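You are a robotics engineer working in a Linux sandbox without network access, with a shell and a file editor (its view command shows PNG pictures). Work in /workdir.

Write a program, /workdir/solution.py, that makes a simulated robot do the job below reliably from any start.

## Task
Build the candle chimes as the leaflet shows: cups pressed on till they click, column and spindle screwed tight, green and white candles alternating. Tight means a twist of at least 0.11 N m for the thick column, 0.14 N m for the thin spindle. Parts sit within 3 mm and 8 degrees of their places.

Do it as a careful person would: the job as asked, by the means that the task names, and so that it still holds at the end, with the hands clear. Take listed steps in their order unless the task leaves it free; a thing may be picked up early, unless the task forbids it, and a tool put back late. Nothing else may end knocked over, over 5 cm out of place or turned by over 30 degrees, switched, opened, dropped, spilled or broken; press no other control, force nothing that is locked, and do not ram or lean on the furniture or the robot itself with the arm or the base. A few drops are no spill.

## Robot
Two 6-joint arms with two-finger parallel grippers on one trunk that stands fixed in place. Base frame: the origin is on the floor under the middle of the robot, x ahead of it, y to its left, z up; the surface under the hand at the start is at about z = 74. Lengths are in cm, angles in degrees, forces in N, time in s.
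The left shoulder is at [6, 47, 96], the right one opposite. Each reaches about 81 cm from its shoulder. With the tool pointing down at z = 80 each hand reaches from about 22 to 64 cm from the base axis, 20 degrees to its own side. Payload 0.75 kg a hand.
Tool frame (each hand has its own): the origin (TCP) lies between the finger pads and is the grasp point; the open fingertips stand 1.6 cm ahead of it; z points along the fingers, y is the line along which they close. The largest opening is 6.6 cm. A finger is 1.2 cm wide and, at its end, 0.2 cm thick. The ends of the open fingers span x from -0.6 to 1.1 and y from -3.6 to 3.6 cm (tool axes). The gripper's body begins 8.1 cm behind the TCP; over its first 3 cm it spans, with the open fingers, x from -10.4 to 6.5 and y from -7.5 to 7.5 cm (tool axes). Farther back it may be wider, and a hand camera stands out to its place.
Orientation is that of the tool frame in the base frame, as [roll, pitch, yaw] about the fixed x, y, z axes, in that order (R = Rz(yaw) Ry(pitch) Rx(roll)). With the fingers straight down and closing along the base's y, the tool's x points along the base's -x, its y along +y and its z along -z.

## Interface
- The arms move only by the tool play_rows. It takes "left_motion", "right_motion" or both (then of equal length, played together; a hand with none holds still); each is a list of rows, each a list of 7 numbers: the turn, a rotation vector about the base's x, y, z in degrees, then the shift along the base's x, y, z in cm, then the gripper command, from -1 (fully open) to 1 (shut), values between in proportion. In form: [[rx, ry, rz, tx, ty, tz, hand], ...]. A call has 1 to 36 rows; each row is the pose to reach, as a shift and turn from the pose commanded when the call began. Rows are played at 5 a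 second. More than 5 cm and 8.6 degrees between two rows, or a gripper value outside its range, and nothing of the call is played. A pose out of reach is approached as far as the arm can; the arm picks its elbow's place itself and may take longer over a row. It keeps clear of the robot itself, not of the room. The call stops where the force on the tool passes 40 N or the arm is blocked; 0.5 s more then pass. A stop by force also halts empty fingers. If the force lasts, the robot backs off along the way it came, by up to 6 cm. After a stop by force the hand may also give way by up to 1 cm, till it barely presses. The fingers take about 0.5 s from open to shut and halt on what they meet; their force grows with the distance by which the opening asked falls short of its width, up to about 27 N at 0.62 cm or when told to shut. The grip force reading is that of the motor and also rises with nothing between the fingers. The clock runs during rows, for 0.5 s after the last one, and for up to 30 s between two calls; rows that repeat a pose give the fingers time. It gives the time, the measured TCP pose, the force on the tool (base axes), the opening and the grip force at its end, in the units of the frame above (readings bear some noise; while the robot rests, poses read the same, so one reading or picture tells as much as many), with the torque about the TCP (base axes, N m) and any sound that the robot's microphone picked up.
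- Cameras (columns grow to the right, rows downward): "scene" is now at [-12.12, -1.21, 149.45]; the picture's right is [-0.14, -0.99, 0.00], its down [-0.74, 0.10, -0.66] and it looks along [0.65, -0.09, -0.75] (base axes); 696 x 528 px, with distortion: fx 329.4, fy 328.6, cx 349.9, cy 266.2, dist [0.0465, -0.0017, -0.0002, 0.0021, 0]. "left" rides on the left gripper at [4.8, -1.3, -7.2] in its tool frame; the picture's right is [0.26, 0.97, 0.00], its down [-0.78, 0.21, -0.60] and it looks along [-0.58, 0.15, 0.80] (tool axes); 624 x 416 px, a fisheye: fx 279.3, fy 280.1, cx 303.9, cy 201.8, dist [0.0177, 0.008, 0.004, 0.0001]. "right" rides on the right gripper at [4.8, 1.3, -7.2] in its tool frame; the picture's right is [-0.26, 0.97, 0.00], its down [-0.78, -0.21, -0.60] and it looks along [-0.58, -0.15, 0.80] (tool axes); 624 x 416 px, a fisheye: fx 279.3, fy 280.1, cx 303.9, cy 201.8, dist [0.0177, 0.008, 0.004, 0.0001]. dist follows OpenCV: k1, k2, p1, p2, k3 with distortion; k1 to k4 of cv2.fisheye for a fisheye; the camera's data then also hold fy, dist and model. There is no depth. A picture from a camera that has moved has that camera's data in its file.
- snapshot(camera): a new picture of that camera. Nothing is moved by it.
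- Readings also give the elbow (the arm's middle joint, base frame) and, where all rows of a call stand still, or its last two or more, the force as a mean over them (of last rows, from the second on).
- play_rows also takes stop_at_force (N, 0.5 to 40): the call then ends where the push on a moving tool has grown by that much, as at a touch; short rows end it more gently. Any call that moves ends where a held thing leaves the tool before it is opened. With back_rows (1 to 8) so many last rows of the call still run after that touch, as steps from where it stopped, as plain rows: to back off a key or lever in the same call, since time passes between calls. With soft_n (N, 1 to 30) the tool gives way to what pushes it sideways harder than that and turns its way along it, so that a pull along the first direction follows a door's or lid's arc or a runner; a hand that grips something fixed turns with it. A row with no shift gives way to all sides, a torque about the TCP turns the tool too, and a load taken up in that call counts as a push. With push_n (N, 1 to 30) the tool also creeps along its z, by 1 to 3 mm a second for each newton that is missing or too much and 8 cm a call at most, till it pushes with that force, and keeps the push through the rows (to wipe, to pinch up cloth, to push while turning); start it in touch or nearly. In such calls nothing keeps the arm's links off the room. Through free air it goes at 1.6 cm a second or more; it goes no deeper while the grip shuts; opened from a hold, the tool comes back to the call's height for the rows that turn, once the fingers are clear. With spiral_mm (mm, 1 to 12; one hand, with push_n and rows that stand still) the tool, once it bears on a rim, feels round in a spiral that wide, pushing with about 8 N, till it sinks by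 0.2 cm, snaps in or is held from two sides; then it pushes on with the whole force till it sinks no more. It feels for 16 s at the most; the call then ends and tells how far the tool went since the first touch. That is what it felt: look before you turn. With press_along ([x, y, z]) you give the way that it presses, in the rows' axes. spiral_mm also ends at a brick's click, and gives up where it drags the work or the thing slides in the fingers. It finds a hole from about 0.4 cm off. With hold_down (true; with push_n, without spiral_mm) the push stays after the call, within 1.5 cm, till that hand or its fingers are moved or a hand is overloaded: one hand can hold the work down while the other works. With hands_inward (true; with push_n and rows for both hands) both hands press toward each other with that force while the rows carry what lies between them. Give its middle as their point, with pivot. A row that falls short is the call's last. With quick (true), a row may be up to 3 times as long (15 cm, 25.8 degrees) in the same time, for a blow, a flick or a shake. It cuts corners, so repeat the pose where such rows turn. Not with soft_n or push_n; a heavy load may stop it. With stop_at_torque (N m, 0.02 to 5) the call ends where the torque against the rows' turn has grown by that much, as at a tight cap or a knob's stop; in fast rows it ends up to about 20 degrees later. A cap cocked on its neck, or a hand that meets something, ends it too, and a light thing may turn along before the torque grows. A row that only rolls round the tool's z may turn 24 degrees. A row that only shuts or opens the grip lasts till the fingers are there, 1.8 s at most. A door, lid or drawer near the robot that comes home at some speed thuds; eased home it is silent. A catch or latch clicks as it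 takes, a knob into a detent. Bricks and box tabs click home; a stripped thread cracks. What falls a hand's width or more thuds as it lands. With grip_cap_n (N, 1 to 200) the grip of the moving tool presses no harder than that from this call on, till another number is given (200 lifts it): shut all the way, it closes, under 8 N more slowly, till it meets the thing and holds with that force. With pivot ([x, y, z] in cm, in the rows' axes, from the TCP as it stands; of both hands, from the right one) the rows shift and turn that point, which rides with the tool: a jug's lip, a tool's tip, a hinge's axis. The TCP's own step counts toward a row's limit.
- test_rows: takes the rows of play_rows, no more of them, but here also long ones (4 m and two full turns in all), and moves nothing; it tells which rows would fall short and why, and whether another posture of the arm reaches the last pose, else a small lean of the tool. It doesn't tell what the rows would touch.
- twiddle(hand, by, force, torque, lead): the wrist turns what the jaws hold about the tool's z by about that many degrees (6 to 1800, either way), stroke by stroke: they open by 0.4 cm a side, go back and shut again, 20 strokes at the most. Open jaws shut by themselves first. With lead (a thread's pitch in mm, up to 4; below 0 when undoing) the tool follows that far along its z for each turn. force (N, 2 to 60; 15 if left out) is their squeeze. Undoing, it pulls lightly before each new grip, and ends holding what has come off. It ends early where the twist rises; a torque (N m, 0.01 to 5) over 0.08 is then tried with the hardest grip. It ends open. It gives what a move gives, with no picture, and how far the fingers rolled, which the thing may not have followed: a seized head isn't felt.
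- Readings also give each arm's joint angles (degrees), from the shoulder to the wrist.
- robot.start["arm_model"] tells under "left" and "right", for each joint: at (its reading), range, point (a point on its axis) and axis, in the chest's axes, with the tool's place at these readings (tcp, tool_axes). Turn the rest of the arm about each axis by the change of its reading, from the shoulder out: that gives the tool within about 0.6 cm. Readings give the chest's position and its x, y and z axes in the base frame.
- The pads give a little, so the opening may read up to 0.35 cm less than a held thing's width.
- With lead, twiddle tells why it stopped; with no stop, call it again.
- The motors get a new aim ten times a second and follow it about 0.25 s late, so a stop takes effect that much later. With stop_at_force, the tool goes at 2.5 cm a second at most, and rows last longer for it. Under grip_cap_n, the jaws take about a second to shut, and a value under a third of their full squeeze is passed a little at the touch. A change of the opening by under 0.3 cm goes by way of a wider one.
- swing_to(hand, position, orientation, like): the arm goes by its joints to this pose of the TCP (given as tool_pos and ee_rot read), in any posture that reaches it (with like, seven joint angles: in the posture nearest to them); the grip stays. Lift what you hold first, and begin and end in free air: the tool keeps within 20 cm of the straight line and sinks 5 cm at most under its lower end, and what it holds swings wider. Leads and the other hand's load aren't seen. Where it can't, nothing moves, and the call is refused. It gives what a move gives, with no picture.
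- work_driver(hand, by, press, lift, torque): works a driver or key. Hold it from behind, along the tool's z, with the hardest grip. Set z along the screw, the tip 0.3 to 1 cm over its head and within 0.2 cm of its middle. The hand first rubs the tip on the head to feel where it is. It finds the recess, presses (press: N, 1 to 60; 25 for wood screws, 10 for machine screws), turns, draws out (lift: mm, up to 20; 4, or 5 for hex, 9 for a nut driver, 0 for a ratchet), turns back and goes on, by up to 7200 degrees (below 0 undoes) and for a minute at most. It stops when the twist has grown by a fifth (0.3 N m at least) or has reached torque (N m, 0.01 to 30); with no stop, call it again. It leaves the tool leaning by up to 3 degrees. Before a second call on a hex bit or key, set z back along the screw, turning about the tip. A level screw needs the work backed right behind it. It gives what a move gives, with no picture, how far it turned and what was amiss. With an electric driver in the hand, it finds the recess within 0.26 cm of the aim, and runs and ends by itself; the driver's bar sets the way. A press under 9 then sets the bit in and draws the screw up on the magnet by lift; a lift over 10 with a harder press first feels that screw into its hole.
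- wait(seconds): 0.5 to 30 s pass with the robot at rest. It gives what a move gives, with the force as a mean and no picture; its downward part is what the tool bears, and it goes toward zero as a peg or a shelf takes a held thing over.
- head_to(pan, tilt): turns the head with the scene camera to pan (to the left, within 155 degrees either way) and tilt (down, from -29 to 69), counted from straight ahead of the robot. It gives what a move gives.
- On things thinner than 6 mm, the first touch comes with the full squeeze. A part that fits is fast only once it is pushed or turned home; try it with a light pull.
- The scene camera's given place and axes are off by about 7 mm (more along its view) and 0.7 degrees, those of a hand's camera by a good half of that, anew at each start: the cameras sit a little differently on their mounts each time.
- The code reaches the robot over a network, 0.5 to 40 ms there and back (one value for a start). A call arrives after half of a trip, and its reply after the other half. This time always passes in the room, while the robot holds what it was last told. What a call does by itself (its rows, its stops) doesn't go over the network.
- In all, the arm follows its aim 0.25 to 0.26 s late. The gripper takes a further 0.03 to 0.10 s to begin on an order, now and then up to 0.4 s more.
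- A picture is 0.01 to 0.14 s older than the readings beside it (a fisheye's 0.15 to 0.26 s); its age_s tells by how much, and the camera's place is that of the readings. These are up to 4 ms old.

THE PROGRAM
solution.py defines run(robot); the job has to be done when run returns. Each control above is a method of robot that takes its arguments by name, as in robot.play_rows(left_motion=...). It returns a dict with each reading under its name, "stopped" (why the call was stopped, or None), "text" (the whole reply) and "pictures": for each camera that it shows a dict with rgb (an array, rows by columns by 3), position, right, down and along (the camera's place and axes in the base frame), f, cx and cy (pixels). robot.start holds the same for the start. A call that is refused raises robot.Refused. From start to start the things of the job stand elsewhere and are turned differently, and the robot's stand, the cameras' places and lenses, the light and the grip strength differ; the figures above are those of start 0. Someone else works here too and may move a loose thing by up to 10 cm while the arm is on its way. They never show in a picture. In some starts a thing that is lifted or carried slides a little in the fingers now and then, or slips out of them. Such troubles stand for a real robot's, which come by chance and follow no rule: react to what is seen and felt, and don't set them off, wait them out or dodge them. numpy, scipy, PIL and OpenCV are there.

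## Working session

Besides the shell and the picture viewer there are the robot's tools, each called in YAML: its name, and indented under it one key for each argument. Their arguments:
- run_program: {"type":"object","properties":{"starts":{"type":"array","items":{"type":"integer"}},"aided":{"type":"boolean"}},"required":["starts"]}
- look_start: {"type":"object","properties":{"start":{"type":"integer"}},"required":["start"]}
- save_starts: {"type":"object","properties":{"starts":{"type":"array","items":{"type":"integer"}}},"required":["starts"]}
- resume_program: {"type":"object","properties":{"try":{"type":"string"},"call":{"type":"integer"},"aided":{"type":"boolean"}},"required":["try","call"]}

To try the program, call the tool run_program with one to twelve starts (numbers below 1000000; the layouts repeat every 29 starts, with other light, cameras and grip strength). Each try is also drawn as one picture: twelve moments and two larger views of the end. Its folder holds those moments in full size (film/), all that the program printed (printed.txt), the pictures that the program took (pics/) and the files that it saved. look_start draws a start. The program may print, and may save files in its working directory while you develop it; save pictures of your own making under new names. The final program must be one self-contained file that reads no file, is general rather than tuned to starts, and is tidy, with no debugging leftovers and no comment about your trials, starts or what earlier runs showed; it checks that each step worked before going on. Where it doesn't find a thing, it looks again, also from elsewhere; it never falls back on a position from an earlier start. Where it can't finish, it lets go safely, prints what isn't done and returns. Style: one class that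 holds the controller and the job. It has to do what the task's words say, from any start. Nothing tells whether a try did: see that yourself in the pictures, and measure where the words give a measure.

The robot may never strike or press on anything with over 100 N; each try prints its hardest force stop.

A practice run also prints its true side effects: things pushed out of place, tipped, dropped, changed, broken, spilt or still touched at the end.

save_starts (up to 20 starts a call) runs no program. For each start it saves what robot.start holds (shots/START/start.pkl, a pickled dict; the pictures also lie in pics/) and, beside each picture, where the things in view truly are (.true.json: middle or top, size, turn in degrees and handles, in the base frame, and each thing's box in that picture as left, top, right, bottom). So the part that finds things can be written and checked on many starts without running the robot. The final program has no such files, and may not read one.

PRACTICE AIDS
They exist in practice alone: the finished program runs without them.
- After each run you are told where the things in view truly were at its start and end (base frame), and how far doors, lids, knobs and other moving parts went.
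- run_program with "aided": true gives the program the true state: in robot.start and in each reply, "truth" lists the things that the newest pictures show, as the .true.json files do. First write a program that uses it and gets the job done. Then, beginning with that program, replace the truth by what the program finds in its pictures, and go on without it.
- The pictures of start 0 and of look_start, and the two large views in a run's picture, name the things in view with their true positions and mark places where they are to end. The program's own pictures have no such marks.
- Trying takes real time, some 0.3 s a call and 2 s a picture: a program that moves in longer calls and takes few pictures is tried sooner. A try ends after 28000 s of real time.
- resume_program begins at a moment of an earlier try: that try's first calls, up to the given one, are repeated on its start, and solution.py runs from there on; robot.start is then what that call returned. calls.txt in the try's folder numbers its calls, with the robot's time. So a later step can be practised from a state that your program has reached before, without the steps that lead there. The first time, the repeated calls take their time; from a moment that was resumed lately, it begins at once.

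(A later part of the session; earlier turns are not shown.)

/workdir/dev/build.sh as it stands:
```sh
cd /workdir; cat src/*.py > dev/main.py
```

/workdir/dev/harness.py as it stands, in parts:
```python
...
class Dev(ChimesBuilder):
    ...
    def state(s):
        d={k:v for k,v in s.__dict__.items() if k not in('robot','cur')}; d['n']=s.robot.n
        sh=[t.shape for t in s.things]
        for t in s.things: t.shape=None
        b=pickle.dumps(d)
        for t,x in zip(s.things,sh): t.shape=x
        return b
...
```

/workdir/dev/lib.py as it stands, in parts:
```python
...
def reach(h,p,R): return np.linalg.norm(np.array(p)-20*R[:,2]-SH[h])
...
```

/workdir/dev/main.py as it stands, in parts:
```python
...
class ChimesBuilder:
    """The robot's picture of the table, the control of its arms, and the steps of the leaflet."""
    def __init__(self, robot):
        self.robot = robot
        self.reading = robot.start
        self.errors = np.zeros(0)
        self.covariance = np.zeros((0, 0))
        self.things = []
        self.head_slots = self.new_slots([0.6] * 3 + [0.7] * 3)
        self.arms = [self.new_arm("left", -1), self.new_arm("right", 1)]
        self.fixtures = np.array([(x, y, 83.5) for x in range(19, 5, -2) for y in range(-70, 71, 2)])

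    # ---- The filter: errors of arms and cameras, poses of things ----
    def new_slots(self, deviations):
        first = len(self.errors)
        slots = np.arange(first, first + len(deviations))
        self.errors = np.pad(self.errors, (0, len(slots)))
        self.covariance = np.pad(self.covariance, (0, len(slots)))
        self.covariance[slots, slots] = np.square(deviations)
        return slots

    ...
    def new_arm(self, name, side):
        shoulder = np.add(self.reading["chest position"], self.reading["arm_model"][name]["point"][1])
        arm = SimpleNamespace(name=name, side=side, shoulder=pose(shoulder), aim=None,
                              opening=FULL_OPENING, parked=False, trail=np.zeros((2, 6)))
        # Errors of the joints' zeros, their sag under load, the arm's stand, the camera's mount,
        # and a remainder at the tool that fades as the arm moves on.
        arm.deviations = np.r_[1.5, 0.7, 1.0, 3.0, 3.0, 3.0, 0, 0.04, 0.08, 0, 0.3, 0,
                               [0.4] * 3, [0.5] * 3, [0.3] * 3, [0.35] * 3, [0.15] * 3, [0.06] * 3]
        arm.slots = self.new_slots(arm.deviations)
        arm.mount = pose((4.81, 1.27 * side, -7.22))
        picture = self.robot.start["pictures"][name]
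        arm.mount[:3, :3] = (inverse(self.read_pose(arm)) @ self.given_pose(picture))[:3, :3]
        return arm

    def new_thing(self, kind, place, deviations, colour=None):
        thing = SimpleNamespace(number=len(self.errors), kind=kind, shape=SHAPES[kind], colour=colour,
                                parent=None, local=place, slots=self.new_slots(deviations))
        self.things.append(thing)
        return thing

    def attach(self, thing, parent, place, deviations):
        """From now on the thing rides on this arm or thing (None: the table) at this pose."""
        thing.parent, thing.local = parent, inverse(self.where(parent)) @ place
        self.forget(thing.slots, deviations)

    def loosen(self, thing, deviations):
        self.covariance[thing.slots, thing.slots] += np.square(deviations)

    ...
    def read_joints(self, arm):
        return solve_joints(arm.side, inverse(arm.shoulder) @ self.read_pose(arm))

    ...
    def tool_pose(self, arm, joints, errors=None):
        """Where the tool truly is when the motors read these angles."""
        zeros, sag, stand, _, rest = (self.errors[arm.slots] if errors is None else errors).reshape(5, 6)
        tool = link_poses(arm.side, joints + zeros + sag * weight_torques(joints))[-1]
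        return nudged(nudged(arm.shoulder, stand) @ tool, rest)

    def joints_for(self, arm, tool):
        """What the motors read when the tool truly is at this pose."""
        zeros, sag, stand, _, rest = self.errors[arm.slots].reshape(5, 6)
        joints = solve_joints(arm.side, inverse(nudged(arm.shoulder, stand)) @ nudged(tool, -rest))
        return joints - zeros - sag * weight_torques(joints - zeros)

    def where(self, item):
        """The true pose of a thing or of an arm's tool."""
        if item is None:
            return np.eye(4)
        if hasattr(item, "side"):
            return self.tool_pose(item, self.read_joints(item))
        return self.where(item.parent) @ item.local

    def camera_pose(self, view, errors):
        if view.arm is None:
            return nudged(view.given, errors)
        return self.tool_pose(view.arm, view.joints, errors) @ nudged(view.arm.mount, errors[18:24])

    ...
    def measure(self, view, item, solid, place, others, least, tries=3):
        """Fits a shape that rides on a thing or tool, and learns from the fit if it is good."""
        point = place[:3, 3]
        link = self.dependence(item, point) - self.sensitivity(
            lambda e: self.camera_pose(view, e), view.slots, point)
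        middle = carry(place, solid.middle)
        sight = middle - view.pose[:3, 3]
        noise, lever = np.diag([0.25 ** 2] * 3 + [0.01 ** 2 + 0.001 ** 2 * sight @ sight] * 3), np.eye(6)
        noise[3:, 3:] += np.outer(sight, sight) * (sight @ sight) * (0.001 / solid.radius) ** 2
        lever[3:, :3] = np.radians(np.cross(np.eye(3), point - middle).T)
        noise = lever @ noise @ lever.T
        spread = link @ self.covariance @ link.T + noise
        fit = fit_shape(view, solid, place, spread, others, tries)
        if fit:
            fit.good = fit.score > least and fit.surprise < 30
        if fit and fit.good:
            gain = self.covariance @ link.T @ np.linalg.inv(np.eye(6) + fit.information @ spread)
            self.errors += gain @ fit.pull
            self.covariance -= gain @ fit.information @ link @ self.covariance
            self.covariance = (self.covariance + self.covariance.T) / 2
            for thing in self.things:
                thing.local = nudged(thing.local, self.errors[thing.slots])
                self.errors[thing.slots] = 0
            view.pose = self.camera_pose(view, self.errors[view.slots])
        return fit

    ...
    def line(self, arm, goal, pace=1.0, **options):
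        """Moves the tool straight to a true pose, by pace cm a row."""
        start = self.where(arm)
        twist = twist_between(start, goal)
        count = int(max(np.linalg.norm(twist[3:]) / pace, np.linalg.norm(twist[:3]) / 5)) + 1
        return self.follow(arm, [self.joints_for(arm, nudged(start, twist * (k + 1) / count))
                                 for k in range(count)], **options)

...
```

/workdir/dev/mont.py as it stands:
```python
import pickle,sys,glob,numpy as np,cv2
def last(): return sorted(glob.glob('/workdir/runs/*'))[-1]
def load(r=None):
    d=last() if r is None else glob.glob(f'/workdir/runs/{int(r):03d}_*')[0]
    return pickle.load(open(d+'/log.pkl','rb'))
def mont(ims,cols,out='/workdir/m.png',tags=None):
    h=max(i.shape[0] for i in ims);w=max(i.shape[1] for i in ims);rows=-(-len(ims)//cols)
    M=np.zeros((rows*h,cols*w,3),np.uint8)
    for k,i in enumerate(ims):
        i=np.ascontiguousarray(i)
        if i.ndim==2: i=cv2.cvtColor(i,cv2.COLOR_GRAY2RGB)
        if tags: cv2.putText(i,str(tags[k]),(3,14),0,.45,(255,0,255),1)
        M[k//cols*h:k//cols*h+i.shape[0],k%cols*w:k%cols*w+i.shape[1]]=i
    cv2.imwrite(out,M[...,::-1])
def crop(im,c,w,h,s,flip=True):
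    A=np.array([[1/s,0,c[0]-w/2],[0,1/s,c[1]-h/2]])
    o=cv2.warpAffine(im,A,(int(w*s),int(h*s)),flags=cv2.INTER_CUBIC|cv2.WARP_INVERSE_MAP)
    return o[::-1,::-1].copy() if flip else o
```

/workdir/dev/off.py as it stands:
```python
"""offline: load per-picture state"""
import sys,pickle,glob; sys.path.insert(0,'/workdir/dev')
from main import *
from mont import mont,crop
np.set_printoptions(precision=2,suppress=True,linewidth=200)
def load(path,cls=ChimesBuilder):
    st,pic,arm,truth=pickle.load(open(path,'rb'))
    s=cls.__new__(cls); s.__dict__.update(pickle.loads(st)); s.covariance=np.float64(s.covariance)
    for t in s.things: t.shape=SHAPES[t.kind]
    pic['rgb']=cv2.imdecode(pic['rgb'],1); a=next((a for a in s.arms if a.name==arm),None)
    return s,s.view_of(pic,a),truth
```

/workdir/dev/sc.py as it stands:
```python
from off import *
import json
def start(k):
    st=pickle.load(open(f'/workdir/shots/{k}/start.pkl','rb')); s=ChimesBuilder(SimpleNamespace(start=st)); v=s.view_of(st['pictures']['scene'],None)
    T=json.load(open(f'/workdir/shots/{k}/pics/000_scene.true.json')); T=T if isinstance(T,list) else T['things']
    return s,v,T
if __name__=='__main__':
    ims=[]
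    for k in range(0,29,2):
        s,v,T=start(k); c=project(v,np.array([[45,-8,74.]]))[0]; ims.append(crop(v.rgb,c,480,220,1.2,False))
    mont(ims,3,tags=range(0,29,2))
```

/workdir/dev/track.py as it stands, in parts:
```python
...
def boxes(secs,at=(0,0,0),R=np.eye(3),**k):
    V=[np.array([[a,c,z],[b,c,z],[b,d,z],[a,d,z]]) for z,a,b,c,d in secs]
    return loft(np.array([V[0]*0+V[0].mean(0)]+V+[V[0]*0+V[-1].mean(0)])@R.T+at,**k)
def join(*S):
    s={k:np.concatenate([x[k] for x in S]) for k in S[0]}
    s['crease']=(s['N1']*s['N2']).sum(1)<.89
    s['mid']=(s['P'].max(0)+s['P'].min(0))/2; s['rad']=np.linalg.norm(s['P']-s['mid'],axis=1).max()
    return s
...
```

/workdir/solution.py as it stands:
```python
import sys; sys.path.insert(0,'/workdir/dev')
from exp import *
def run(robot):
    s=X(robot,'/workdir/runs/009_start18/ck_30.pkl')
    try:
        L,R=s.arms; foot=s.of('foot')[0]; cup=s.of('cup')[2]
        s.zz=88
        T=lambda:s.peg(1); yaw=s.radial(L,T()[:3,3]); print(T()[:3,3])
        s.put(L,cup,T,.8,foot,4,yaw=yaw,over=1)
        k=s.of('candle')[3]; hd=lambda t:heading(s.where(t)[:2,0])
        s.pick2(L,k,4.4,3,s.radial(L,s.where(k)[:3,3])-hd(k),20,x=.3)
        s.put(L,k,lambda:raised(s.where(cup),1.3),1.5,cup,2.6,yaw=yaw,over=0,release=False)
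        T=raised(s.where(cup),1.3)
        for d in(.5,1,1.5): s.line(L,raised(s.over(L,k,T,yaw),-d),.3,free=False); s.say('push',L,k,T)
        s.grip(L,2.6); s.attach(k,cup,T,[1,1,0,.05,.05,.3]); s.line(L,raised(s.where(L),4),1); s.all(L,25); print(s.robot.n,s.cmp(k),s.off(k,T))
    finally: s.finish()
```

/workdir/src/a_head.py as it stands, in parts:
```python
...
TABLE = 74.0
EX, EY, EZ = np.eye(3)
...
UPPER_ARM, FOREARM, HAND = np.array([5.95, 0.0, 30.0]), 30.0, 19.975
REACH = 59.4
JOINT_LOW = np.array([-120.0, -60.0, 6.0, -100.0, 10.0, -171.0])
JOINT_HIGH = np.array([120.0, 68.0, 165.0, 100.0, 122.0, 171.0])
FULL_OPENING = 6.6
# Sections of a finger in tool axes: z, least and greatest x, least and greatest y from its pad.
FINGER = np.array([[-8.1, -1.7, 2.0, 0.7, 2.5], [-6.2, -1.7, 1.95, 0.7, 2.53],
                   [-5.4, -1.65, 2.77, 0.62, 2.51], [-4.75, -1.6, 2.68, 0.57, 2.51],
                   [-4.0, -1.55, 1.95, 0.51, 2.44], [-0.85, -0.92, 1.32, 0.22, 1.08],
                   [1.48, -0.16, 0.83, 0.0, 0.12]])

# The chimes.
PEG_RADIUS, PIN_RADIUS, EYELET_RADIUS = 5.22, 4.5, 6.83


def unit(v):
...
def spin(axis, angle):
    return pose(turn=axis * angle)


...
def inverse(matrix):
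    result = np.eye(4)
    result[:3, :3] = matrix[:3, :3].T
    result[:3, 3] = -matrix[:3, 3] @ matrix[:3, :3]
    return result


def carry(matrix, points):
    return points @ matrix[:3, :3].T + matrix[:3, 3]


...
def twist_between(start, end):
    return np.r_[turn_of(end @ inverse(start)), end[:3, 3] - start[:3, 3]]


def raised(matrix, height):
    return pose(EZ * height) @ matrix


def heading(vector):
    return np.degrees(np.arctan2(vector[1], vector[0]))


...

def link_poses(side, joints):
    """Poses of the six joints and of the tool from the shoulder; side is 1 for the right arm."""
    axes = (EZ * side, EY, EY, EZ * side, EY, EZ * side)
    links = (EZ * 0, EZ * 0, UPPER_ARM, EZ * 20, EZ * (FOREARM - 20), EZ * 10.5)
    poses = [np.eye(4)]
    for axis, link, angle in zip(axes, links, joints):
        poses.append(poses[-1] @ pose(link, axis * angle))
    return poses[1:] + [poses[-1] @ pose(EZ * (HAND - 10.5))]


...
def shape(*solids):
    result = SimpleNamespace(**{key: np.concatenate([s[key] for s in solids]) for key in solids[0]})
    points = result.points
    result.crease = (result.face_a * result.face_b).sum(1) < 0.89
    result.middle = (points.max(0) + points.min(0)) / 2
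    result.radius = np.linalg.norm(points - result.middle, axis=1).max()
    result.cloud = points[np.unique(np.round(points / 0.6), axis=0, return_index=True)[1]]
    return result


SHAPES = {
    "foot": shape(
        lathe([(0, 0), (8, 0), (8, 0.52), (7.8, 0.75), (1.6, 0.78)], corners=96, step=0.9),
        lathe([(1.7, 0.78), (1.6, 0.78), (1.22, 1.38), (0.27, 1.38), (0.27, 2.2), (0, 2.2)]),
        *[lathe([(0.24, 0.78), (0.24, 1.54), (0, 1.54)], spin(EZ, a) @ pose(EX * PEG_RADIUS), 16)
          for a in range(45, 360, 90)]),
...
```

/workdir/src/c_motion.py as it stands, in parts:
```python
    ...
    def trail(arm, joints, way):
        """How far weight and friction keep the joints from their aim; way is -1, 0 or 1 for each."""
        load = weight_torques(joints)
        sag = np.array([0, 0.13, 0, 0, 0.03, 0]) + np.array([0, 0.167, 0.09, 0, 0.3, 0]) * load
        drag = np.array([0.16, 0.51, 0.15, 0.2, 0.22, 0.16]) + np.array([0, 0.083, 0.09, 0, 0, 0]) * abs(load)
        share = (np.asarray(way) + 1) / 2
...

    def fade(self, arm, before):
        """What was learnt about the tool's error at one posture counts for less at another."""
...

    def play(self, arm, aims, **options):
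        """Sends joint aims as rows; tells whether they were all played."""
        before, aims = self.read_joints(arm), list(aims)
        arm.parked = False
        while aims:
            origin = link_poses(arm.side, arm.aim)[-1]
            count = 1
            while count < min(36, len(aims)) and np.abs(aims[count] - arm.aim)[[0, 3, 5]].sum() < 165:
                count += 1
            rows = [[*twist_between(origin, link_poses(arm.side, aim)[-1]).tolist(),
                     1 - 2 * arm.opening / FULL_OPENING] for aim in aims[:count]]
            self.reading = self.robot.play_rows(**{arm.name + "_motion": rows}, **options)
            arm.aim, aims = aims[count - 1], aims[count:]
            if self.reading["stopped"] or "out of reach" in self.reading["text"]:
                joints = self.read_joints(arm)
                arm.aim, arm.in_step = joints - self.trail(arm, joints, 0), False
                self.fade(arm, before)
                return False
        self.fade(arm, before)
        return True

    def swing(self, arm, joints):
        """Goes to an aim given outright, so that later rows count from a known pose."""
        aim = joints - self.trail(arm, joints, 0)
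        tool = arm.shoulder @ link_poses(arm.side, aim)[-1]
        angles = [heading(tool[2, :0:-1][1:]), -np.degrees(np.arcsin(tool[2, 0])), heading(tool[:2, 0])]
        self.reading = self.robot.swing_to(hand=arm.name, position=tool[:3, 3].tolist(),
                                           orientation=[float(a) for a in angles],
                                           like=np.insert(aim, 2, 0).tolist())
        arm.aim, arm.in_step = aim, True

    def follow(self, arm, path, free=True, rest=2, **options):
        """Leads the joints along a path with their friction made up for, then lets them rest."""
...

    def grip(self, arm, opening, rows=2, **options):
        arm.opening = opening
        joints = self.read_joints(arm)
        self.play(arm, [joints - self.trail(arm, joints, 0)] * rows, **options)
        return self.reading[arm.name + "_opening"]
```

```bash
cd /workdir; cp -r src /workdir/dev/src_old; python - <<'E'
import re
p='src/a_head.py'; s=open(p).read()
s=s.replace('''JOINT_LOW = np.array([-120.0, -60.0, 6.0, -100.0, 10.0, -171.0])
JOINT_HIGH = np.array([120.0, 68.0, 165.0, 100.0, 122.0, 171.0])
''','''JOINT_LOW = np.array([-120.0, -60.0, 26.0, -100.0, 12.0, -168.0])
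JOINT_HIGH = np.array([120.0, 68.0, 160.0, 100.0, 121.0, 168.0])
''').replace("REACH = 59.4\n","")
s=s.replace('''
# The chimes.
PEG_RADIUS, PIN_RADIUS, EYELET_RADIUS = 5.22, 4.5, 6.83
''','''# Opposite corners of boxes round the rail, camera, motor, bracket and wrist, in tool axes.
BODY = np.array([[[-1.9, -7.5, -10.4], [1.9, 7.5, -7.4]], [[2.0, -2.6, -9.6], [6.5, 2.6, -7.0]],
                 [[-3.8, -2.3, -14.0], [2.8, 2.3, -9.0]], [[-10.6, -2.4, -13.8], [-3.8, 2.4, -9.8]],
                 [[-4.0, -4.0, -24.0], [4.0, 4.0, -13.3]]])
PLATE_EDGE, PLATE_TOP = 18.3, 83.3

# The chimes.
FOOT_RADIUS, PEG_RADIUS, PIN_RADIUS, EYELET_RADIUS = 8.0, 5.22, 4.5, 6.83
ALL_ROUND = range(0, 360, 15)


def handle(height, width, yaws=ALL_ROUND, offset=0.0, penalty=0.0):
    """A place for the fingertips on a part: how high, how far along its x, and from which sides."""
    return SimpleNamespace(**locals())


def part(material, count=1, period=0, handles=(), entry=0.0, push=0.2, tilt=55, torque=0.0, holds=()):
    """A kind of thing.

    It looks the same after a turn by period (0: it is round). It meets its seat entry cm above
    home, is aimed push cm below it with the hand tilted by tilt at most, and is screwed on with
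    torque. A holder has sockets for another kind at the places along its x that holds lists.
    """
    return SimpleNamespace(**locals())


PARTS = {
    "foot": part("brass", period=90, handles=[handle(1.45, 0.53)]),
    "cup": part("brass", 4, handles=[handle(1.5, 2.0)], entry=0.8, push=0.9, tilt=30),
    "column": part("brass", handles=[handle(2.8, 2.05)], entry=0.8, push=0.0, tilt=0, torque=0.11),
    "bar": part("brass", period=180, entry=1.4, handles=[
        handle(0.05, 1.77, (0, 180)), *[handle(0.05, 1.77, (0, 180), x, 1.0) for x in (-2, 2)],
        *[handle(0.7, 0.53, ALL_ROUND, x, 5.0) for x in (-PIN_RADIUS, PIN_RADIUS)]]),
    "spindle": part("brass", handles=[handle(0.55, 2.05)], entry=0.8, push=0.0, tilt=0, torque=0.14),
    "bell": part("steel", 2, handles=[handle(0.2, 3.25)], entry=1.2),
    "candle": part("wax", 4, handles=[handle(4.4, 1.08)], entry=1.5, push=0.1),
    "wheel": part("brass", period=180, handles=[handle(1.8, 1.7)], entry=2.2),
    "striker": part("striker", 2, period=180, entry=6.15, push=0.0, handles=[
        handle(7.1, 0.46, (0, 180)), handle(7.0, 2.4, (90, 270), penalty=3.0)]),
    "rack": part("wood", period=180, holds=("candle", (-7.5, -2.5, 2.5, 7.5))),
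    "block": part("wood", period=180, holds=("striker", (-3.05, 3.05))),
    "rest": part("wood", period=180),
}
''')
s=s.replace('''def link_poses(side, joints):''','''def downward(point, yaw, tilt=0.0):
    """A tool pose with the fingers down, the camera facing yaw, and the fingers tilted that way."""
    return pose(point, EZ * yaw) @ spin(EY, 180 - tilt)


def hand_boxes(opening):
    """Boxes round both fingers together, and round the hand's body with a margin."""
    levels = np.array([-5.4, -4.0, -2.4, -1.0, 0.0, 0.8, 1.6])
    low, high, _, back = (np.interp(levels[:-1], FINGER[:, 0], row) for row in FINGER.T[1:])
    levels[0] = FINGER[0, 0]
    fingers = np.stack([np.c_[low, -back - opening / 2, levels[:-1]],
                        np.c_[high, back + opening / 2, levels[1:]]], 1)
    return np.r_[fingers, BODY + [[-0.6], [0.6]]]


def corners_of(boxes):
    return np.array([corner for low, high in boxes for corner in itertools.product(*zip(low, high))])


BODY_CORNERS = corners_of(BODY)


def fingertips(tool, opening):
    return carry(tool, corners_of([[[-0.16, -opening / 2, 1.6], [0.83, opening / 2, 1.6]]]))


def box_distance(boxes, place, points):
    """The least distance between points and boxes that ride on a pose."""
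    local = carry(inverse(place), points)
    local = local[((local > boxes[:, 0].min(0) - 4) & (local < boxes[:, 1].max(0) + 4)).all(1)]
    gaps = np.maximum(boxes[:, :1] - local, local - boxes[:, 1:]).clip(0)
    return np.sqrt(np.einsum("ijk,ijk->ij", gaps, gaps).min(initial=16))


def line_distance(start, end, points):
    """The least distance between points and a stretch of a line."""
    way = end - start
    along = np.clip((points - start) @ way / (way @ way + 1e-9), 0, 1)
    return np.linalg.norm(points - start - along[:, None] * way, axis=1).min(initial=99)


def link_poses(side, joints):''')
s=s.replace('''    result.middle = (points.max(0) + points.min(0)) / 2
''','''    result.bounds = np.array([points.min(0), points.max(0)])
    result.middle = result.bounds.mean(0)
''')
s=s.replace('''return_index=True)[1]]
    return result
''','''return_index=True)[1]]
    heights = [-carry(spin(EX, roll), points - result.middle)[:, 2].min() for roll in range(-2, 184, 2)]
    result.rolls = [2 * k for k in range(91) if heights[k + 1] < min(heights[k], heights[k + 2])]
    return result
''')
open(p,'w').write(s)

p='src/b_filter.py'; s=open(p).read()
s=s.replace('''        self.things = []
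        self.head_slots''','''        self.head_slots''')
s=s.replace('''        self.fixtures = np.array([(x, y, 83.5) for x in range(19, 5, -2) for y in range(-70, 71, 2)])
''','''        self.kit = [self.new_thing(kind, k) for kind in PARTS for k in range(PARTS[kind].count)]
        self.foot = self.kit[0]
        self.seats = []
        self.mirages = []
        self.surveyed = False
        self.work_place = None
''')
s=s.replace('''    def new_thing(self, kind, place, deviations, colour=None):
        thing = SimpleNamespace(number=len(self.errors), kind=kind, shape=SHAPES[kind], colour=colour,
                                parent=None, local=place, slots=self.new_slots(deviations))
        self.things.append(thing)
        return thing
''','''    def new_thing(self, kind, number):
        """A thing is found once it has been sighted, and sure once a hand has seen it closely."""
        thing = SimpleNamespace(name=f"{kind} {number + 1}", kind=kind, **vars(PARTS[kind]),
                                shape=SHAPES[kind], slots=self.new_slots(np.zeros(6)), parent=None,
                                local=np.eye(4), found=False, sure=False, seat=None)
        if kind == "candle":
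            thing.material = ("green", "white")[number % 2]
        return thing

    @staticmethod
    def lineage(thing):
        """A thing and all the things that it rides on."""
        while hasattr(thing, "kind"):
            yield thing
            thing = thing.parent

    @property
    def things(self):
        """The things whose places are known."""
        return [thing for thing in self.kit if all(item.found for item in self.lineage(thing))]
''')
s=s.replace('''    def loosen(self''','''    def tie(self, thing, link):
        """A thing's pose was derived from other estimates and shares their errors."""
        self.covariance[thing.slots, :] += link @ self.covariance
        self.covariance[:, thing.slots] += self.covariance @ link.T

    def loosen(self''')
s=s.replace('''    def camera_pose(self''','''    def middle(self, thing):
        return carry(self.where(thing), thing.shape.middle)

    def cloud(self, *things):
        return np.concatenate([np.zeros((0, 3))]
                              + [carry(self.where(thing), thing.shape.cloud) for thing in things])

    def camera_pose(self''')
s=s.replace("for thing in self.things:\n                thing.local","for thing in self.kit:\n                thing.local")
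s=s.replace("opening=FULL_OPENING, parked=False,","in_step=False, opening=FULL_OPENING, parked=False,")
open(p,'w').write(s)
E
cat > src/d_plan.py <<'E'

    # ---- Choosing grasps and places ----

    def obstacles(self, *but):
        """Points on all that a hand has to keep clear of."""
        plate = [(PLATE_EDGE + 0.5 - x, y, PLATE_TOP + 0.3) for x in (0, 3, 6, 9) for y in range(-60, 61)]
        return np.r_[plate, self.cloud(*[thing for thing in self.things if thing not in but])]

    def strain(self, arm, tool):
        """How awkward a pose is for the arm's joints; infinite if it is out of reach."""
        joints = self.joints_for(arm, tool)
        margins = np.minimum(joints - JOINT_LOW, JOINT_HIGH - joints)
        if margins.min() < 0:
            return np.inf
        return (max(0, 66 - joints[2]) / 20) ** 2 + max(0, 1 - margins.min() / 8) + (joints[3] / 90) ** 2

    def clearance(self, arm, tool, opening, points):
        links = link_poses(arm.side, self.joints_for(arm, tool))
        elbow, wrist = (carry(arm.shoulder, links[k][:3, 3]) for k in (2, 4))
        return min(box_distance(hand_boxes(opening), tool, points), line_distance(elbow, wrist, points) - 5)

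    def effort(self, arm, tool, opening, rise, points):
        """How hard it is to come down to a pose from rise cm above it; infinite if impossible."""
        body, tips = carry(tool, BODY_CORNERS), fingertips(tool, opening)[:, 2].min()
        if (tips < TABLE - 0.2 or body[:, 2].min() < TABLE + 0.9
                or body[:, 0].max() > max(62, tool[0, 3] + 6) or body[:, 1].min() < min(-58, tool[1, 3] - 8)):
            return np.inf
        strain = max(self.strain(arm, tool), 0.5 * self.strain(arm, raised(tool, rise)))
        if strain == np.inf:
            return strain
        gap = min(self.clearance(arm, raised(tool, lift), opening, points[points[:, 2] > tips + 0.1])
                  for lift in (0, 2.5))
        return strain + (max(0, 1.4 - gap) / 0.6) ** 2 if gap > 0.15 else np.inf

    @staticmethod
    def grasps(thing):
        """All ways to hold a thing, with the tool's pose in the thing's axes."""
        for grip in thing.handles:
            for yaw, tilt in itertools.product(grip.yaws, (-30, -15, 0, 10, 20, 30, 40, 47, 54)):
                height = grip.height + 0.4 * np.cos(np.radians(tilt)) + 0.5 * np.sin(np.radians(abs(tilt)))
                pinch = (0.13 if thing.torque and not tilt else 0.3, 0, 1.2)
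                yield SimpleNamespace(
                    pose=downward((grip.offset, 0, height), yaw, tilt) @ inverse(pose(pinch)),
                    tilt=tilt, width=grip.width, penalty=grip.penalty + (tilt / 45) ** 2)

    def picks(self, thing):
        """The possible ways to take a thing from where it is, as (effort, arm, grasp)."""
        place, points, top = self.where(thing), self.obstacles(thing), self.cloud(thing)[:, 2].max()
        result = []
        for grasp, arm in itertools.product(self.grasps(thing), self.arms):
            tool = place @ grasp.pose
            if abs(tool[2, 1]) < 0.35:
                effort = self.effort(arm, tool, grasp.width + 1.6, top + 4 - tool[2, 3], points)
                result.append((effort + grasp.penalty, arm, grasp))
        return sorted((way for way in result if way[0] < np.inf), key=lambda way: way[0])

    def best_turn(self, arm, thing, grasp, seat, points, memory):
        """The least effort of bringing a thing onto a seat, and the turn about the seat for it."""
        place, options = self.where(seat.parent) @ seat.local, []
        for turn, penalty in seat.turns.items():
            tool = place @ spin(EZ, turn) @ grasp.pose
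            key = (arm.side, grasp.width, *np.round(tool[:3].ravel(), 2))
            if key not in memory:
                memory[key] = self.effort(arm, tool, grasp.width + 0.9, seat.entry + 2, points)
            options.append((memory[key] + penalty, turn))
        return min(options)

    def best_way(self, thing, picks, seat):
        """The best of these picks for bringing a thing onto a seat, as (effort, arm, grasp)."""
        points, memory, best = self.obstacles(thing), {}, (np.inf, None, None)
        for effort, arm, grasp in picks:
            effort += (grasp.tilt / 35) ** 2
            if abs(grasp.tilt) <= seat.tilt and effort < best[0]:
                effort += 1.5 * self.best_turn(arm, thing, grasp, seat, points, memory)[0]
                if effort < best[0]:
                    best = (effort, arm, grasp)
        return best
E
sh dev/build.sh; cd dev; python - <<'E'
from main import *
for k,s in SHAPES.items(): print(k,s.rolls,len(s.cloud),len(s.points))
E
```

```text
foot [0, 180] 999 2880
cup [0, 66, 104, 180] 105 928
column [0, 90, 180] 185 1888
bar [0, 118, 180] 106 840
spindle [0, 94] 124 1859
bell [0, 136, 180] 123 992
candle [0, 90, 180] 90 1120
wheel [0, 180] 386 2544
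striker [0, 86, 180] 44 1200
rack [0, 90, 180] 258 416
block [0, 90, 180] 162 280
rest [0, 90, 180] 148 336
finger [0, 86] 178 787
thumb [0, 112] 178 787
```

```bash
cd /workdir/dev; export OMP_NUM_THREADS=1; cat > t13.py <<'E'
from sc import *
import time
def seat(parent,local,turns,kind): return SimpleNamespace(parent=parent,local=local,turns=turns,entry=PARTS[kind].entry,tilt=PARTS[kind].tilt)
free={t:0 for t in ALL_ROUND}
def study(x,y,yaw):
    s,v,T=start(0); of=lambda k:[t for t in s.kit if t.kind==k]
    f=s.foot; f.found=True; f.local=pose((x,y,74),EZ*yaw); out=[]
    def do(t,st,arms):
        pts=s.obstacles(t); r=[]
        for a in arms:
            arm=s.arms[a]; mem={}
            c={g.tilt:s.best_turn(arm,t,g,st,pts,mem)[0] for g in s.grasps(t) if abs(heading(-g.pose[:2,0]))<1 and g.penalty-(g.tilt/45)**2<.01 and g.tilt in(0,20,30,47) and g.tilt<=st.tilt}
            r.append('LR'[a]+'/'.join('%.0f'%v if v<99 else '-' for v in c.values()))
        out.append(t.kind[:3]+':'+','.join(r)); t.found=True; t.parent=st.parent; t.local=st.local
    for k,c in enumerate(of('cup')): do(c,seat(f,spin(EZ,45+90*k)@pose((5.22,0,.8)),free,'cup'),[0])
    col,bar,sp,wh=(of(k)[0] for k in('column','bar','spindle','wheel'))
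    do(col,seat(f,pose(EZ*1.4),free,'column'),[0,1]); do(bar,seat(col,pose(EZ*6.2),{0:0,180:0},'bar'),[1]); do(sp,seat(col,pose(EZ*6.8),free,'spindle'),[0,1])
    for b,d in zip(of('bell'),(-4.5,4.5)): do(b,seat(bar,pose((d,0,.6)),free,'bell'),[1])
    for c,u in zip(of('candle'),of('cup')): do(c,seat(u,pose(EZ*1.3),free,'candle'),[0])
    do(wh,seat(sp,pose(EZ*6.4,EZ*90),free,'wheel'),[1])
    for b,d in zip(of('striker'),(-6.83,6.83)): do(b,seat(wh,pose((d,0,-5.3),EZ*90),{0:0,180:0},'striker'),[1])
    print((x,y,yaw),' '.join(out))
for p in((32,0),(32,-4),(35,0)):
    for yaw in(0,30,60,90,120,150): study(*p,yaw)
E
time python t13.py
```

```text
(32, 0, 0) cup:L0/0/0 cup:L0/0/0 cup:L0/0/0 cup:L2/0/0 col:L0,R0 bar:R-/-/-/- spi:L-,R- bel:R-/-/-/- bel:R-/-/-/- can:L3/0/0/1 can:L3/0/0/1 can:L3/-/-/- can:L5/-/7/- whe:R-/-/-/- str:R0/0/0/0 str:R-/-/-/1
(32, 0, 30) cup:L0/0/0 cup:L0/0/0 cup:L1/0/0 cup:L1/0/0 col:L0,R0 bar:R-/-/-/- spi:L-,R- bel:R-/-/-/- bel:R-/-/-/- can:L3/0/0/1 can:L3/0/0/1 can:L5/-/-/- can:L5/-/-/- whe:R-/-/-/- str:R0/0/0/1 str:R-/0/0/0
(32, 0, 60) cup:L0/0/0 cup:L0/0/0 cup:L2/0/0 cup:L0/0/0 col:L0,R0 bar:R-/-/-/- spi:L-,R- bel:R-/-/-/- bel:R-/-/-/- can:L3/0/0/4 can:L3/0/1/3 can:L5/-/7/- can:L3/6/7/5 whe:R-/-/-/- str:R1/0/0/- str:R2/0/0/1
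(32, 0, 90) cup:L0/0/0 cup:L0/0/0 cup:L2/0/0 cup:L0/0/0 col:L0,R0 bar:R-/-/-/- spi:L-,R- bel:R-/-/-/- bel:R-/-/-/- can:L3/0/1/5 can:L3/0/1/- can:L5/3/1/1 can:L3/1/1/1 whe:R-/-/-/- str:R-/0/0/0 str:R0/0/0/1
(32, 0, 120) cup:L0/0/0 cup:L1/0/0 cup:L1/0/0 cup:L0/0/0 col:L0,R0 bar:R-/-/-/- spi:L-,R- bel:R-/-/-/- bel:R-/-/-/- can:L3/0/1/- can:L4/0/0/- can:L4/0/0/0 can:L3/0/0/0 whe:R-/-/-/- str:R-/-/2/0 str:R0/0/0/0
(32, 0, 150) cup:L0/0/0 cup:L2/0/0 cup:L0/0/0 cup:L0/0/0 col:L0,R0 bar:R-/-/-/- spi:L-,R- bel:R-/-/-/- bel:R-/-/-/- can:L3/1/2/- can:L5/-/1/1 can:L3/0/0/0 can:L3/0/0/0 whe:R-/-/-/- str:R-/-/-/- str:R0/0/0/0
(32, -4, 0) cup:L0/0/0 cup:L0/0/0 cup:L2/0/0 cup:L-/0/0 col:L1,R0 bar:R-/-/-/- spi:L-,R- bel:R-/-/-/- bel:R-/-/-/- can:L4/0/0/1 can:L3/0/0/0 can:L5/-/-/- can:L-/-/-/- whe:R-/-/-/- str:R0/0/0/0 str:R-/1/0/0
(32, -4, 30) cup:L0/0/0 cup:L0/0/0 cup:L-/0/0 cup:L-/0/0 col:L1,R0 bar:R-/-/-/- spi:L-,R- bel:R-/-/-/- bel:R-/-/-/- can:L3/0/0/1 can:L3/0/0/1 can:L-/-/-/- can:L-/-/-/- whe:R-/-/-/- str:R0/0/0/1 str:R1/0/0/0
(32, -4, 60) cup:L0/0/0 cup:L0/0/0 cup:L-/0/0 cup:L2/0/0 col:L1,R0 bar:R-/-/-/- spi:L-,R- bel:R-/-/-/- bel:R-/-/-/- can:L3/0/0/4 can:L4/0/1/2 can:L-/-/-/- can:L5/-/-/- whe:R-/-/-/- str:R0/0/0/- str:R0/0/0/-
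(32, -4, 90) cup:L0/0/0 cup:L2/0/0 cup:L-/0/0 cup:L0/0/0 col:L1,R0 bar:R-/-/-/- spi:L-,R- bel:R-/-/-/- bel:R-/-/-/- can:L3/0/2/- can:L6/0/1/- can:L-/-/5/2 can:L3/2/2/2 whe:R-/-/-/- str:R1/0/0/0 str:R0/0/0/1
(32, -4, 120) cup:L0/0/0 cup:L-/0/0 cup:L-/0/0 cup:L0/0/0 col:L1,R0 bar:R-/-/-/- spi:L-,R- bel:R-/-/-/- bel:R-/-/-/- can:L3/0/1/- can:L-/2/1/- can:L-/1/1/0 can:L3/0/0/0 whe:R-/-/-/- str:R-/1/0/0 str:R0/0/0/0
(32, -4, 150) cup:L0/0/0 cup:L-/0/0 cup:L2/0/0 cup:L0/0/0 col:L1,R0 bar:R-/-/-/- spi:L-,R- bel:R-/-/-/- bel:R-/-/-/- can:L4/4/3/- can:L-/-/6/3 can:L5/0/0/0 can:L3/0/0/0 whe:R-/-/-/- str:R-/-/-/- str:R0/0/0/0
(35, 0, 0) cup:L0/0/0 cup:L0/0/0 cup:L0/0/0 cup:L-/0/0 col:L0,R0 bar:R-/-/-/- spi:L-,R- bel:R-/-/-/- bel:R-/-/-/- can:L3/0/0/1 can:L3/0/0/0 can:L4/-/-/- can:L-/-/-/- whe:R-/-/-/- str:R0/0/0/0 str:R-/-/-/1
(35, 0, 30) cup:L0/0/0 cup:L0/0/0 cup:L2/0/0 cup:L2/0/0 col:L0,R0 bar:R-/-/-/- spi:L-,R- bel:R-/-/-/- bel:R-/-/-/- can:L3/0/0/1 can:L3/0/0/1 can:L7/-/-/- can:L-/-/-/- whe:R-/-/-/- str:R0/0/0/0 str:R-/1/0/0
(35, 0, 60) cup:L0/0/0 cup:L0/0/0 cup:L-/0/0 cup:L0/0/0 col:L0,R0 bar:R-/-/-/- spi:L-,R- bel:R-/-/-/- bel:R-/-/-/- can:L3/0/0/1 can:L3/0/0/2 can:L-/-/-/- can:L4/-/-/- whe:R-/-/-/- str:R-/0/0/1 str:R-/0/0/-
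(35, 0, 90) cup:L0/0/0 cup:L0/0/0 cup:L-/0/0 cup:L0/0/0 col:L0,R0 bar:R-/-/-/- spi:L-,R- bel:R-/-/-/- bel:R-/-/-/- can:L3/0/0/1 can:L4/0/0/2 can:L-/-/3/2 can:L3/1/2/2 whe:R-/-/-/- str:R-/1/0/0 str:R0/0/0/0
(35, 0, 120) cup:L0/0/0 cup:L2/0/0 cup:L2/0/0 cup:L0/0/0 col:L0,R0 bar:R-/-/-/- spi:L-,R- bel:R-/-/-/- bel:R-/-/-/- can:L3/0/0/6 can:L6/1/0/0 can:L6/1/0/0 can:L3/0/0/0 whe:R-/-/-/- str:R-/-/-/1 str:R0/0/0/0
(35, 0, 150) cup:L0/0/0 cup:L-/0/0 cup:L0/0/0 cup:L0/0/0 col:L0,R0 bar:R-/-/-/- spi:L-,R- bel:R-/-/-/- bel:R-/-/-/- can:L3/1/2/- can:L-/-/2/2 can:L4/0/0/0 can:L3/0/0/0 whe:R-/-/-/- str:R-/-/-/- str:R0/0/0/0
real	0m32.357s
user	0m32.231s
sys	0m0.102s
```

```bash
cd /workdir; grep -l 'torque grew' runs/*/log.txt; python - <<'E'
import pickle,glob,numpy as np
np.set_printoptions(precision=2,suppress=True,linewidth=200)
for f in sorted(glob.glob('runs/*/calls.pkl')):
    C=pickle.load(open(f,'rb'))
    for i,(n,k,kw,r) in enumerate(C):
        if k=='play_rows' and r['stopped']:
            print(f,r['stopped'][:90])
            for n,k,kw,r in C[max(0,i-1):i+4]:
                a='left' if 'left_motion' in kw else 'right' if 'right_motion' in kw else None
                if a: print('   ',n,len(kw[a+'_motion']),np.array(kw[a+'_motion'][-1]),np.array(r[a+'_tool_pos']),np.array(r[a+'_joint angles'])[[0,1,3,4,5,6]],r[a+'_force'],r[a+'_ft_torque'],r[a+'_opening'])
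E
cat runs/02[56]*/solution.py | cut -c1-250
```

```text
runs/024_start18/log.txt
runs/010_start18/calls.pkl stopped in row 10 (left hand): the force on the tool passed its limit at 40 N (the reading
    46 10 [ 0.14  0.06 -0.16 -0.11  0.04 -0.58  1.  ] [28.08 -4.67 77.96] [67.  54.4 56.5 -0.4 68.4  0.4] [-7.7, 17.3, 24.5] [0.57, 0.35, 0.07] 1.93
    47 11 [-0.64 -0.27  0.02  0.17 -0.35 -0.16  1.  ] [28.1  -4.66 77.96] [67.  54.6 56.1 -0.4 68.8  0.3] [3.0, -6.4, 2.9] [-0.12, -0.19, -0.02] 1.93
    48 13 [ 1.63  0.42 -0.09 -0.16  0.61 -4.31  1.  ] [28.1  -4.67 77.96] [67.  54.5 56.2 -0.5 68.6  0.4] [0.4, -1.9, 1.2] [-0.16, -0.15, -0.01] 1.93
    50 2 [ 0.    0.    0.    0.    0.    0.   -0.27] [28.1  -4.68 77.99] [67.  54.5 56.2 -0.4 68.6  0.4] [-3.4, 7.7, 0.2] [-0.18, -0.15, 0.03] 4.23
runs/010_start18/calls.pkl stopped in row 12 (left hand): the force on the tool passed its limit at 52 N (the reading
    47 11 [-0.64 -0.27  0.02  0.17 -0.35 -0.16  1.  ] [28.1  -4.66 77.96] [67.  54.6 56.1 -0.4 68.8  0.3] [3.0, -6.4, 2.9] [-0.12, -0.19, -0.02] 1.93
    48 13 [ 1.63  0.42 -0.09 -0.16  0.61 -4.31  1.  ] [28.1  -4.67 77.96] [67.  54.5 56.2 -0.5 68.6  0.4] [0.4, -1.9, 1.2] [-0.16, -0.15, -0.01] 1.93
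    50 2 [ 0.    0.    0.    0.    0.    0.   -0.27] [28.1  -4.68 77.99] [67.  54.5 56.2 -0.4 68.6  0.4] [-3.4, 7.7, 0.2] [-0.18, -0.15, 0.03] 4.23
    51 8 [-1.35 -0.58 -0.    0.13 -0.17  5.54 -0.27] [28.14 -4.52 81.52] [66.9 51.5 55.1 -0.6 73.1  0.4] [-0.4, 0.1, -6.8] [-0.24, -0.15, -0.03] 4.23
runs/018_start18/calls.pkl stopped in row 15 (right hand): the arm was blocked; the commanded pose is now the measure
    37 13 [ 0.21  0.3  -0.32 -0.24  0.03  1.99  1.  ] [35.4 -2.8 77.6] [ 57.4  52.4  61.5  -2.9  71.3 -23.1] [12.5, 16.6, -28.7] [0.35, -0.22, 0.07] 0.53
    38 17 [-0.24 -0.35 -0.08  0.28 -0.32  2.    1.  ] [35.35 -3.33 77.89] [ 57.2  52.5  60.7  -3.2  73.7 -23.2] [1.3, 0.6, -6.9] [-0.22, 0.12, 0.04] 0.53
    39 16 [ 6.95 -3.78  0.44 -5.05  4.01  0.01  1.  ] [31.93 -0.64 76.9 ] [ 62.2  50.2  67.2  -4.1  63.8 -16.8] [14.6, 10.0, -3.8] [-0.39, 0.37, 0.02] 0.53
    40 2 [-2.09  0.02 -1.06  1.6  -1.27 -1.01  0.09] [31.71 -0.69 76.85] [ 62.4  50.1  67.4  -4.1  63.9 -16.7] [-1.7, -3.7, -2.6] [0.39, -0.07, -0.03] 3.04
    41 10 [ 0.86 -0.42 -0.05 -0.23  0.13  7.26  0.09] [31.76 -0.61 82.83] [ 62.4  45.   65.   -4.   71.6 -16.9] [0.9, 1.5, -6.8] [0.29, -0.24, 0.02] 3.04
runs/024_start18/calls.pkl stopped in row 4 (right hand): the torque grew by the amount asked; the commanded pose is 
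    207 1 [ 0.76 -0.28 -0.02  0.12 -0.09  0.86  1.  ] [33.77 -5.1  84.66] [  57.7   36.9   76.2   -3.3   67.1 -162.1] [5.4, 3.9, 1.5] [-0.02, -0.06, 0.07] 1.79
    208 7 [   8.91    0.54 -162.36    0.      0.      0.      1.  ] [33.14 -4.75 84.77] [ 58.3  36.5  76.7  -2.8  66.9 -85. ] [-3.5, -6.4, -2.9] [-0.13, 0.13, -0.21] 0.46
    209 2 [ 0.    0.    0.    0.    0.    0.   -0.21] [33.2  -4.79 84.77] [ 58.3  36.5  76.7  -3.1  66.8 -85.7] [0.1, -0.4, -0.9] [0.06, 0.08, -0.08] 3.96
    210 10 [ 0.95 -1.1   0.52 -0.17 -0.14 11.29 -0.21] [33.24 -4.81 94.47] [ 58.4  31.3  66.6  -3.1  82.6 -87.2] [-0.2, 0.5, -6.3] [0.27, -0.19, 0.01] 3.96
import sys; sys.path.insert(0,'/workdir/dev')
from exp import *
def run(robot):
    s=X(robot,'/workdir/runs/024_start18/ck_199.pkl')
    try:
        L,R=s.arms; foot=s.of('foot')[0]; c=s.of('column')[0]; bar=s.of('bar')[0]; sp=s.of('spindle')[0]
        T=lambda:raised(s.where(foot),8.08)
        def roll(q6,**k):
            a=R.aim.copy(); a[5]=q6; return s.play(R,s.in_rows(R,[a]),**k)
        def steps(n,d):
            o=[]
            for k in range(n): roll(R.aim[5]+d); o.append((s.reading['right_ft_torque'][2],R.aim[5]-s.read_joints(R)[5],s.reading['right_opening'],(s.tr(sp) or (0,0))[1],s.tr(foot)[1]))
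            print(np.array(o).T)
        s.loosen(foot,[0,0,2,.3,.3,0]); s.all(R,25); print(s.rel(R,sp))
        steps(16,20)
        for x,z in ((0,2.3),(.25,2.3),(0,1.9)):
            s.grip(R,3.8,1); roll(-60); s.loosen(foot,[0,0,2,.3,.3,0]); s.all(R,25)
            W=s.where(R); G=tool(T()[:3,3]+EZ*z,heading(-W[:2,0]))@pose(-EX*x); s.settle(R,G,.1,4)
            s.grip(R,0,2); print(x,z,s.rel(R,sp),s.reading['right_grip_force'],s.tr(sp)); steps(14,5)
        s.grip(R,4); s.loosen(bar,[0,0,2,0,0,0]); s.loosen(foot,[0,0,2,.3,.3,0]); s.all(R,25); s.line(R,raised(s.where(R),10),1.5); s.all(R,30); s.ckpt(); print(s.robot.n,s.cmp(sp),s.cmp(bar))
    finally: s.finish()
import sys; sys.path.insert(0,'/workdir/dev')
from exp import *
def run(robot):
    s=X(robot,'/workdir/runs/024_start18/ck_198.pkl')
    try:
        L,R=s.arms; foot=s.of('foot')[0]; c=s.of('column')[0]; bar=s.of('bar')[0]; sp=s.of('spindle')[0]
        T=lambda:raised(s.where(foot),8.08)
        def roll(q6,**k):
            a=R.aim.copy(); a[5]=q6; return s.play(R,s.in_rows(R,[a]),**k)
        def steps(n,d):
            o=[]
            for k in range(n): roll(R.aim[5]+d); o.append((s.reading['right_ft_torque'][2],R.aim[5]-s.read_joints(R)[5],s.reading['right_opening'],(s.tr(sp) or (0,0))[1],s.tr(foot)[1]))
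            print(np.array(o).T)
        s.loosen(foot,[0,0,2,.3,.3,0]); s.all(R,25); print(s.rel(R,sp))
        steps(16,20)
        for x,z in ((0,2.3),(.25,2.3),(0,1.9)):
            s.grip(R,3.8,1); roll(-60); s.loosen(foot,[0,0,2,.3,.3,0]); s.all(R,25)
            W=s.where(R); G=tool(T()[:3,3]+EZ*z,heading(-W[:2,0]))@pose(-EX*x); s.settle(R,G,.1,4)
            s.grip(R,0,2); print(x,z,s.rel(R,sp),s.reading['right_grip_force'],s.tr(sp)); steps(14,5)
        s.grip(R,4); s.loosen(bar,[0,0,2,0,0,0]); s.loosen(foot,[0,0,2,.3,.3,0]); s.all(R,25); s.line(R,raised(s.where(R),10),1.5); s.all(R,30); s.ckpt(); print(s.robot.n,s.cmp(sp),s.cmp(bar))
    finally: s.finish()
```

```bash
cd /workdir; python - <<'E'
p='src/c_motion.py'; s=open(p).read()
a=s.index('    def play('); b=s.index('    def swing(')
s=s[:a]+'''    def load(self, arm):
        return next((thing for thing in self.kit if thing.parent is arm), None)

    def play(self, arm, aims, **options):
        """Sends joint aims as rows; tells whether they were all played."""
        aims, load = list(aims), self.load(arm)
        arm.parked = False
        while aims:
            before, origin = self.read_joints(arm), link_poses(arm.side, arm.aim)[-1]
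            count = 1
            while count < min(36, len(aims)) and np.abs(aims[count] - arm.aim)[[0, 3, 5]].sum() < 170:
                count += 1
            rows = [[*twist_between(origin, link_poses(arm.side, aim)[-1]).tolist(),
                     1 - 2 * arm.opening / FULL_OPENING] for aim in aims[:count]]
            self.reading = self.robot.play_rows(**{arm.name + "_motion": rows}, **options)
            arm.aim, aims = aims[count - 1], aims[count:]
            self.fade(arm, before)
            cut_short = self.reading["stopped"] or "out of reach" in self.reading["text"]
            if cut_short:
                joints = self.read_joints(arm)
                arm.aim, arm.in_step = joints - self.trail(arm, joints, 0), False
            if load and not arm.opening and self.reading[arm.name + "_opening"] < 0.15:
                self.lose(load)
                raise RuntimeError(f"{load.name} has left the fingers")
            if cut_short:
                return False
        return True

'''+s[b:]
s=s.replace('''    def grip(self''','''    def travel(self, arm, goal):
        """Goes to a pose in free air by the lowest clear way, with the other arm out of the way."""
        self.park(self.arms[arm.side < 0])
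        self.cross(arm, goal)

    def park(self, arm):
        if not arm.parked:
            self.cross(arm, downward((26, -49 * arm.side, 104), 0))
            arm.parked = True

    def cross(self, arm, goal):
        """Up, across and down."""
        def joints_at(tool, height):
            return np.clip(self.joints_for(arm, raised(tool, height - tool[2, 3])), JOINT_LOW - 3, JOINT_HIGH + 3)

        def is_clear(tool):
            return self.clearance(arm, tool, opening, points) > 2.2 and (
                load is None or box_distance(load.shape.bounds[None], tool @ load.local, points) > 2.2)

        if not arm.in_step:
            self.swing(arm, self.read_joints(arm))
        start, load = self.where(arm), self.load(arm)
        points, opening = self.obstacles(load), max(arm.opening, self.reading[arm.name + "_opening"])
        for level in np.arange(min(start[2, 3], goal[2, 3]), 112, 1.5):
            heights = np.maximum(level, [start[2, 3], goal[2, 3]])
            first, last = joints_at(start, heights[0]), joints_at(goal, heights[1])
            shares = np.linspace(0, 1, int(np.max(abs(last - first) / [2, 2.5, 4, 7, 7, 7])) + 3)
            shares -= np.sin(2 * np.pi * shares) / 12
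            tools = [self.tool_pose(arm, first + share * (last - first)) for share in shares]
            if all(map(is_clear, tools)) and min(tool[2, 3] for tool in tools) > heights.min() - 0.5 * (
                    1 + level - min(start[2, 3], goal[2, 3])):
                break
        path = [joints_at(start, z) for z in np.arange(heights[0], start[2, 3], -3)[::-1]]
        path += [first + share * (last - first) for share in shares]
        path += [joints_at(goal, z) for z in np.arange(goal[2, 3], heights[1], 2.5)[::-1]]
        if not self.follow(arm, path, rest=1):
            raise RuntimeError(f"the {arm.name} arm was stopped on its way")

    def rise(self, arm, height, pace=1.5):
        self.line(arm, raised(self.where(arm), height), pace, rest=1)

    def grip(self''')
open(p,'w').write(s)

p='src/d_plan.py'; s=open(p).read()
s=s.replace('''        place, options = self.where(seat.parent) @ seat.local, []
''','''        place, options = self.where(seat.parent) @ seat.local, []
        points = off_axis(place, points)
''')
s=s.replace('''        place, points, top = self.where(thing), self.obstacles(thing), self.cloud(thing)[:, 2].max()
        result = []
''','''        place, top = self.where(thing), self.cloud(thing)[:, 2].max()
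        points, result = off_axis(place, self.obstacles(thing)), []
''')
open(p,'w').write(s)

p='src/a_head.py'; s=open(p).read()
s=s.replace('''def link_poses(side, joints):''','''def off_axis(place, points):
    """Leaves out the points of a pin that runs through a part at this pose."""
    return points[np.linalg.norm(carry(inverse(place), points)[:, :2], axis=1) > 0.65]


def link_poses(side, joints):''')
s=s.replace("handle(4.4, 1.08)","handle(4.6, 1.08)")
open(p,'w').write(s)
E
cat > src/e_find.py <<'E'

    # ---- Finding things ----

    def lose(self, thing):
        self.attach(thing, None, self.where(thing), np.zeros(6))
        thing.found, thing.seat = False, None

    def viewpoint(self, arm, point):
        """A pose from which an arm's camera sees a point well, and what it costs."""
        offset, points, options = point - arm.shoulder[:3, 3], self.obstacles(), []
        for back, height, turn in itertools.product((6, 12, 20, 30), (89, 94, 100), (0, -60, 60, -120, 120)):
            yaw = heading(offset) + turn
            tool = downward((*(point - back * spin(EZ, yaw)[:3, 0])[:2], height), yaw, 15 * (back > 10))
            if self.clearance(arm, tool, FULL_OPENING, points) > 2.5 and tool[0, 3] < 56 and tool[1, 3] > -54:
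                options.append((self.strain(arm, tool) + np.hypot(back, height - TABLE) / 8 + abs(turn) / 200, tool))
        return min(options, key=lambda option: option[0], default=(np.inf, None))

    @staticmethod
    def tour(arm, height):
        """Poses from which an arm's camera sees all of its half of the table."""
        return [downward((x, -y * arm.side, height), -yaw * arm.side, tilt) for x, y, yaw, tilt in (
            (38, 16, -140, 0), (42, 34, -175, 0), (47, 24, -45, 10), (42, 26, 25, 10), (27, 34, 45, 0))]
E
python - <<'E'
p='/workdir/dev/harness.py'; s=open(p).read()
s=s.replace("for t in s.things: t.shape=SHAPES[t.kind]","for t in s.kit: t.shape=SHAPES[t.kind]; vars(t).update({k:v for k,v in vars(PARTS[t.kind]).items() if k!='material'})").replace("[t.shape for t in s.things]","[t.shape for t in s.kit]").replace("for t in s.things: t.shape=None","for t in s.kit: t.shape=None").replace("zip(s.things,sh)","zip(s.kit,sh)")
open(p,'w').write(s)
p='/workdir/dev/off.py'; s=open(p).read()
s=s.replace("for t in s.things: t.shape=SHAPES[t.kind]","for t in s.kit: t.shape=SHAPES[t.kind]; vars(t).update({k:v for k,v in vars(PARTS[t.kind]).items() if k!='material'})")
open(p,'w').write(s)
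E
sh dev/build.sh; cat > solution.py <<'E'
import sys; sys.path.insert(0,'/workdir/dev')
from harness import *
def run(robot):
    s=ChimesBuilder(robot); out=[]
    def snap(name):
        r=robot.snapshot(camera=name); out.append((name,{k:v for k,v in s.reading.items() if k!='pictures'},r['pictures'][name],r.get('truth')))
    try:
        for a in s.arms: s.park(a)
        snap('scene')
        f=np.array([t for t in out[0][3] if t['name']=='chimes foot'][0]['centre'])
        for a in s.arms:
            for T in [s.viewpoint(a,f)[1]]+s.tour(a,91):
                s.travel(a,T); snap(a.name)
        print(s.reading['time'])
    finally: pickle.dump((robot.start,out),open('tour.pkl','wb'))
E
```

```text
(no output)
```

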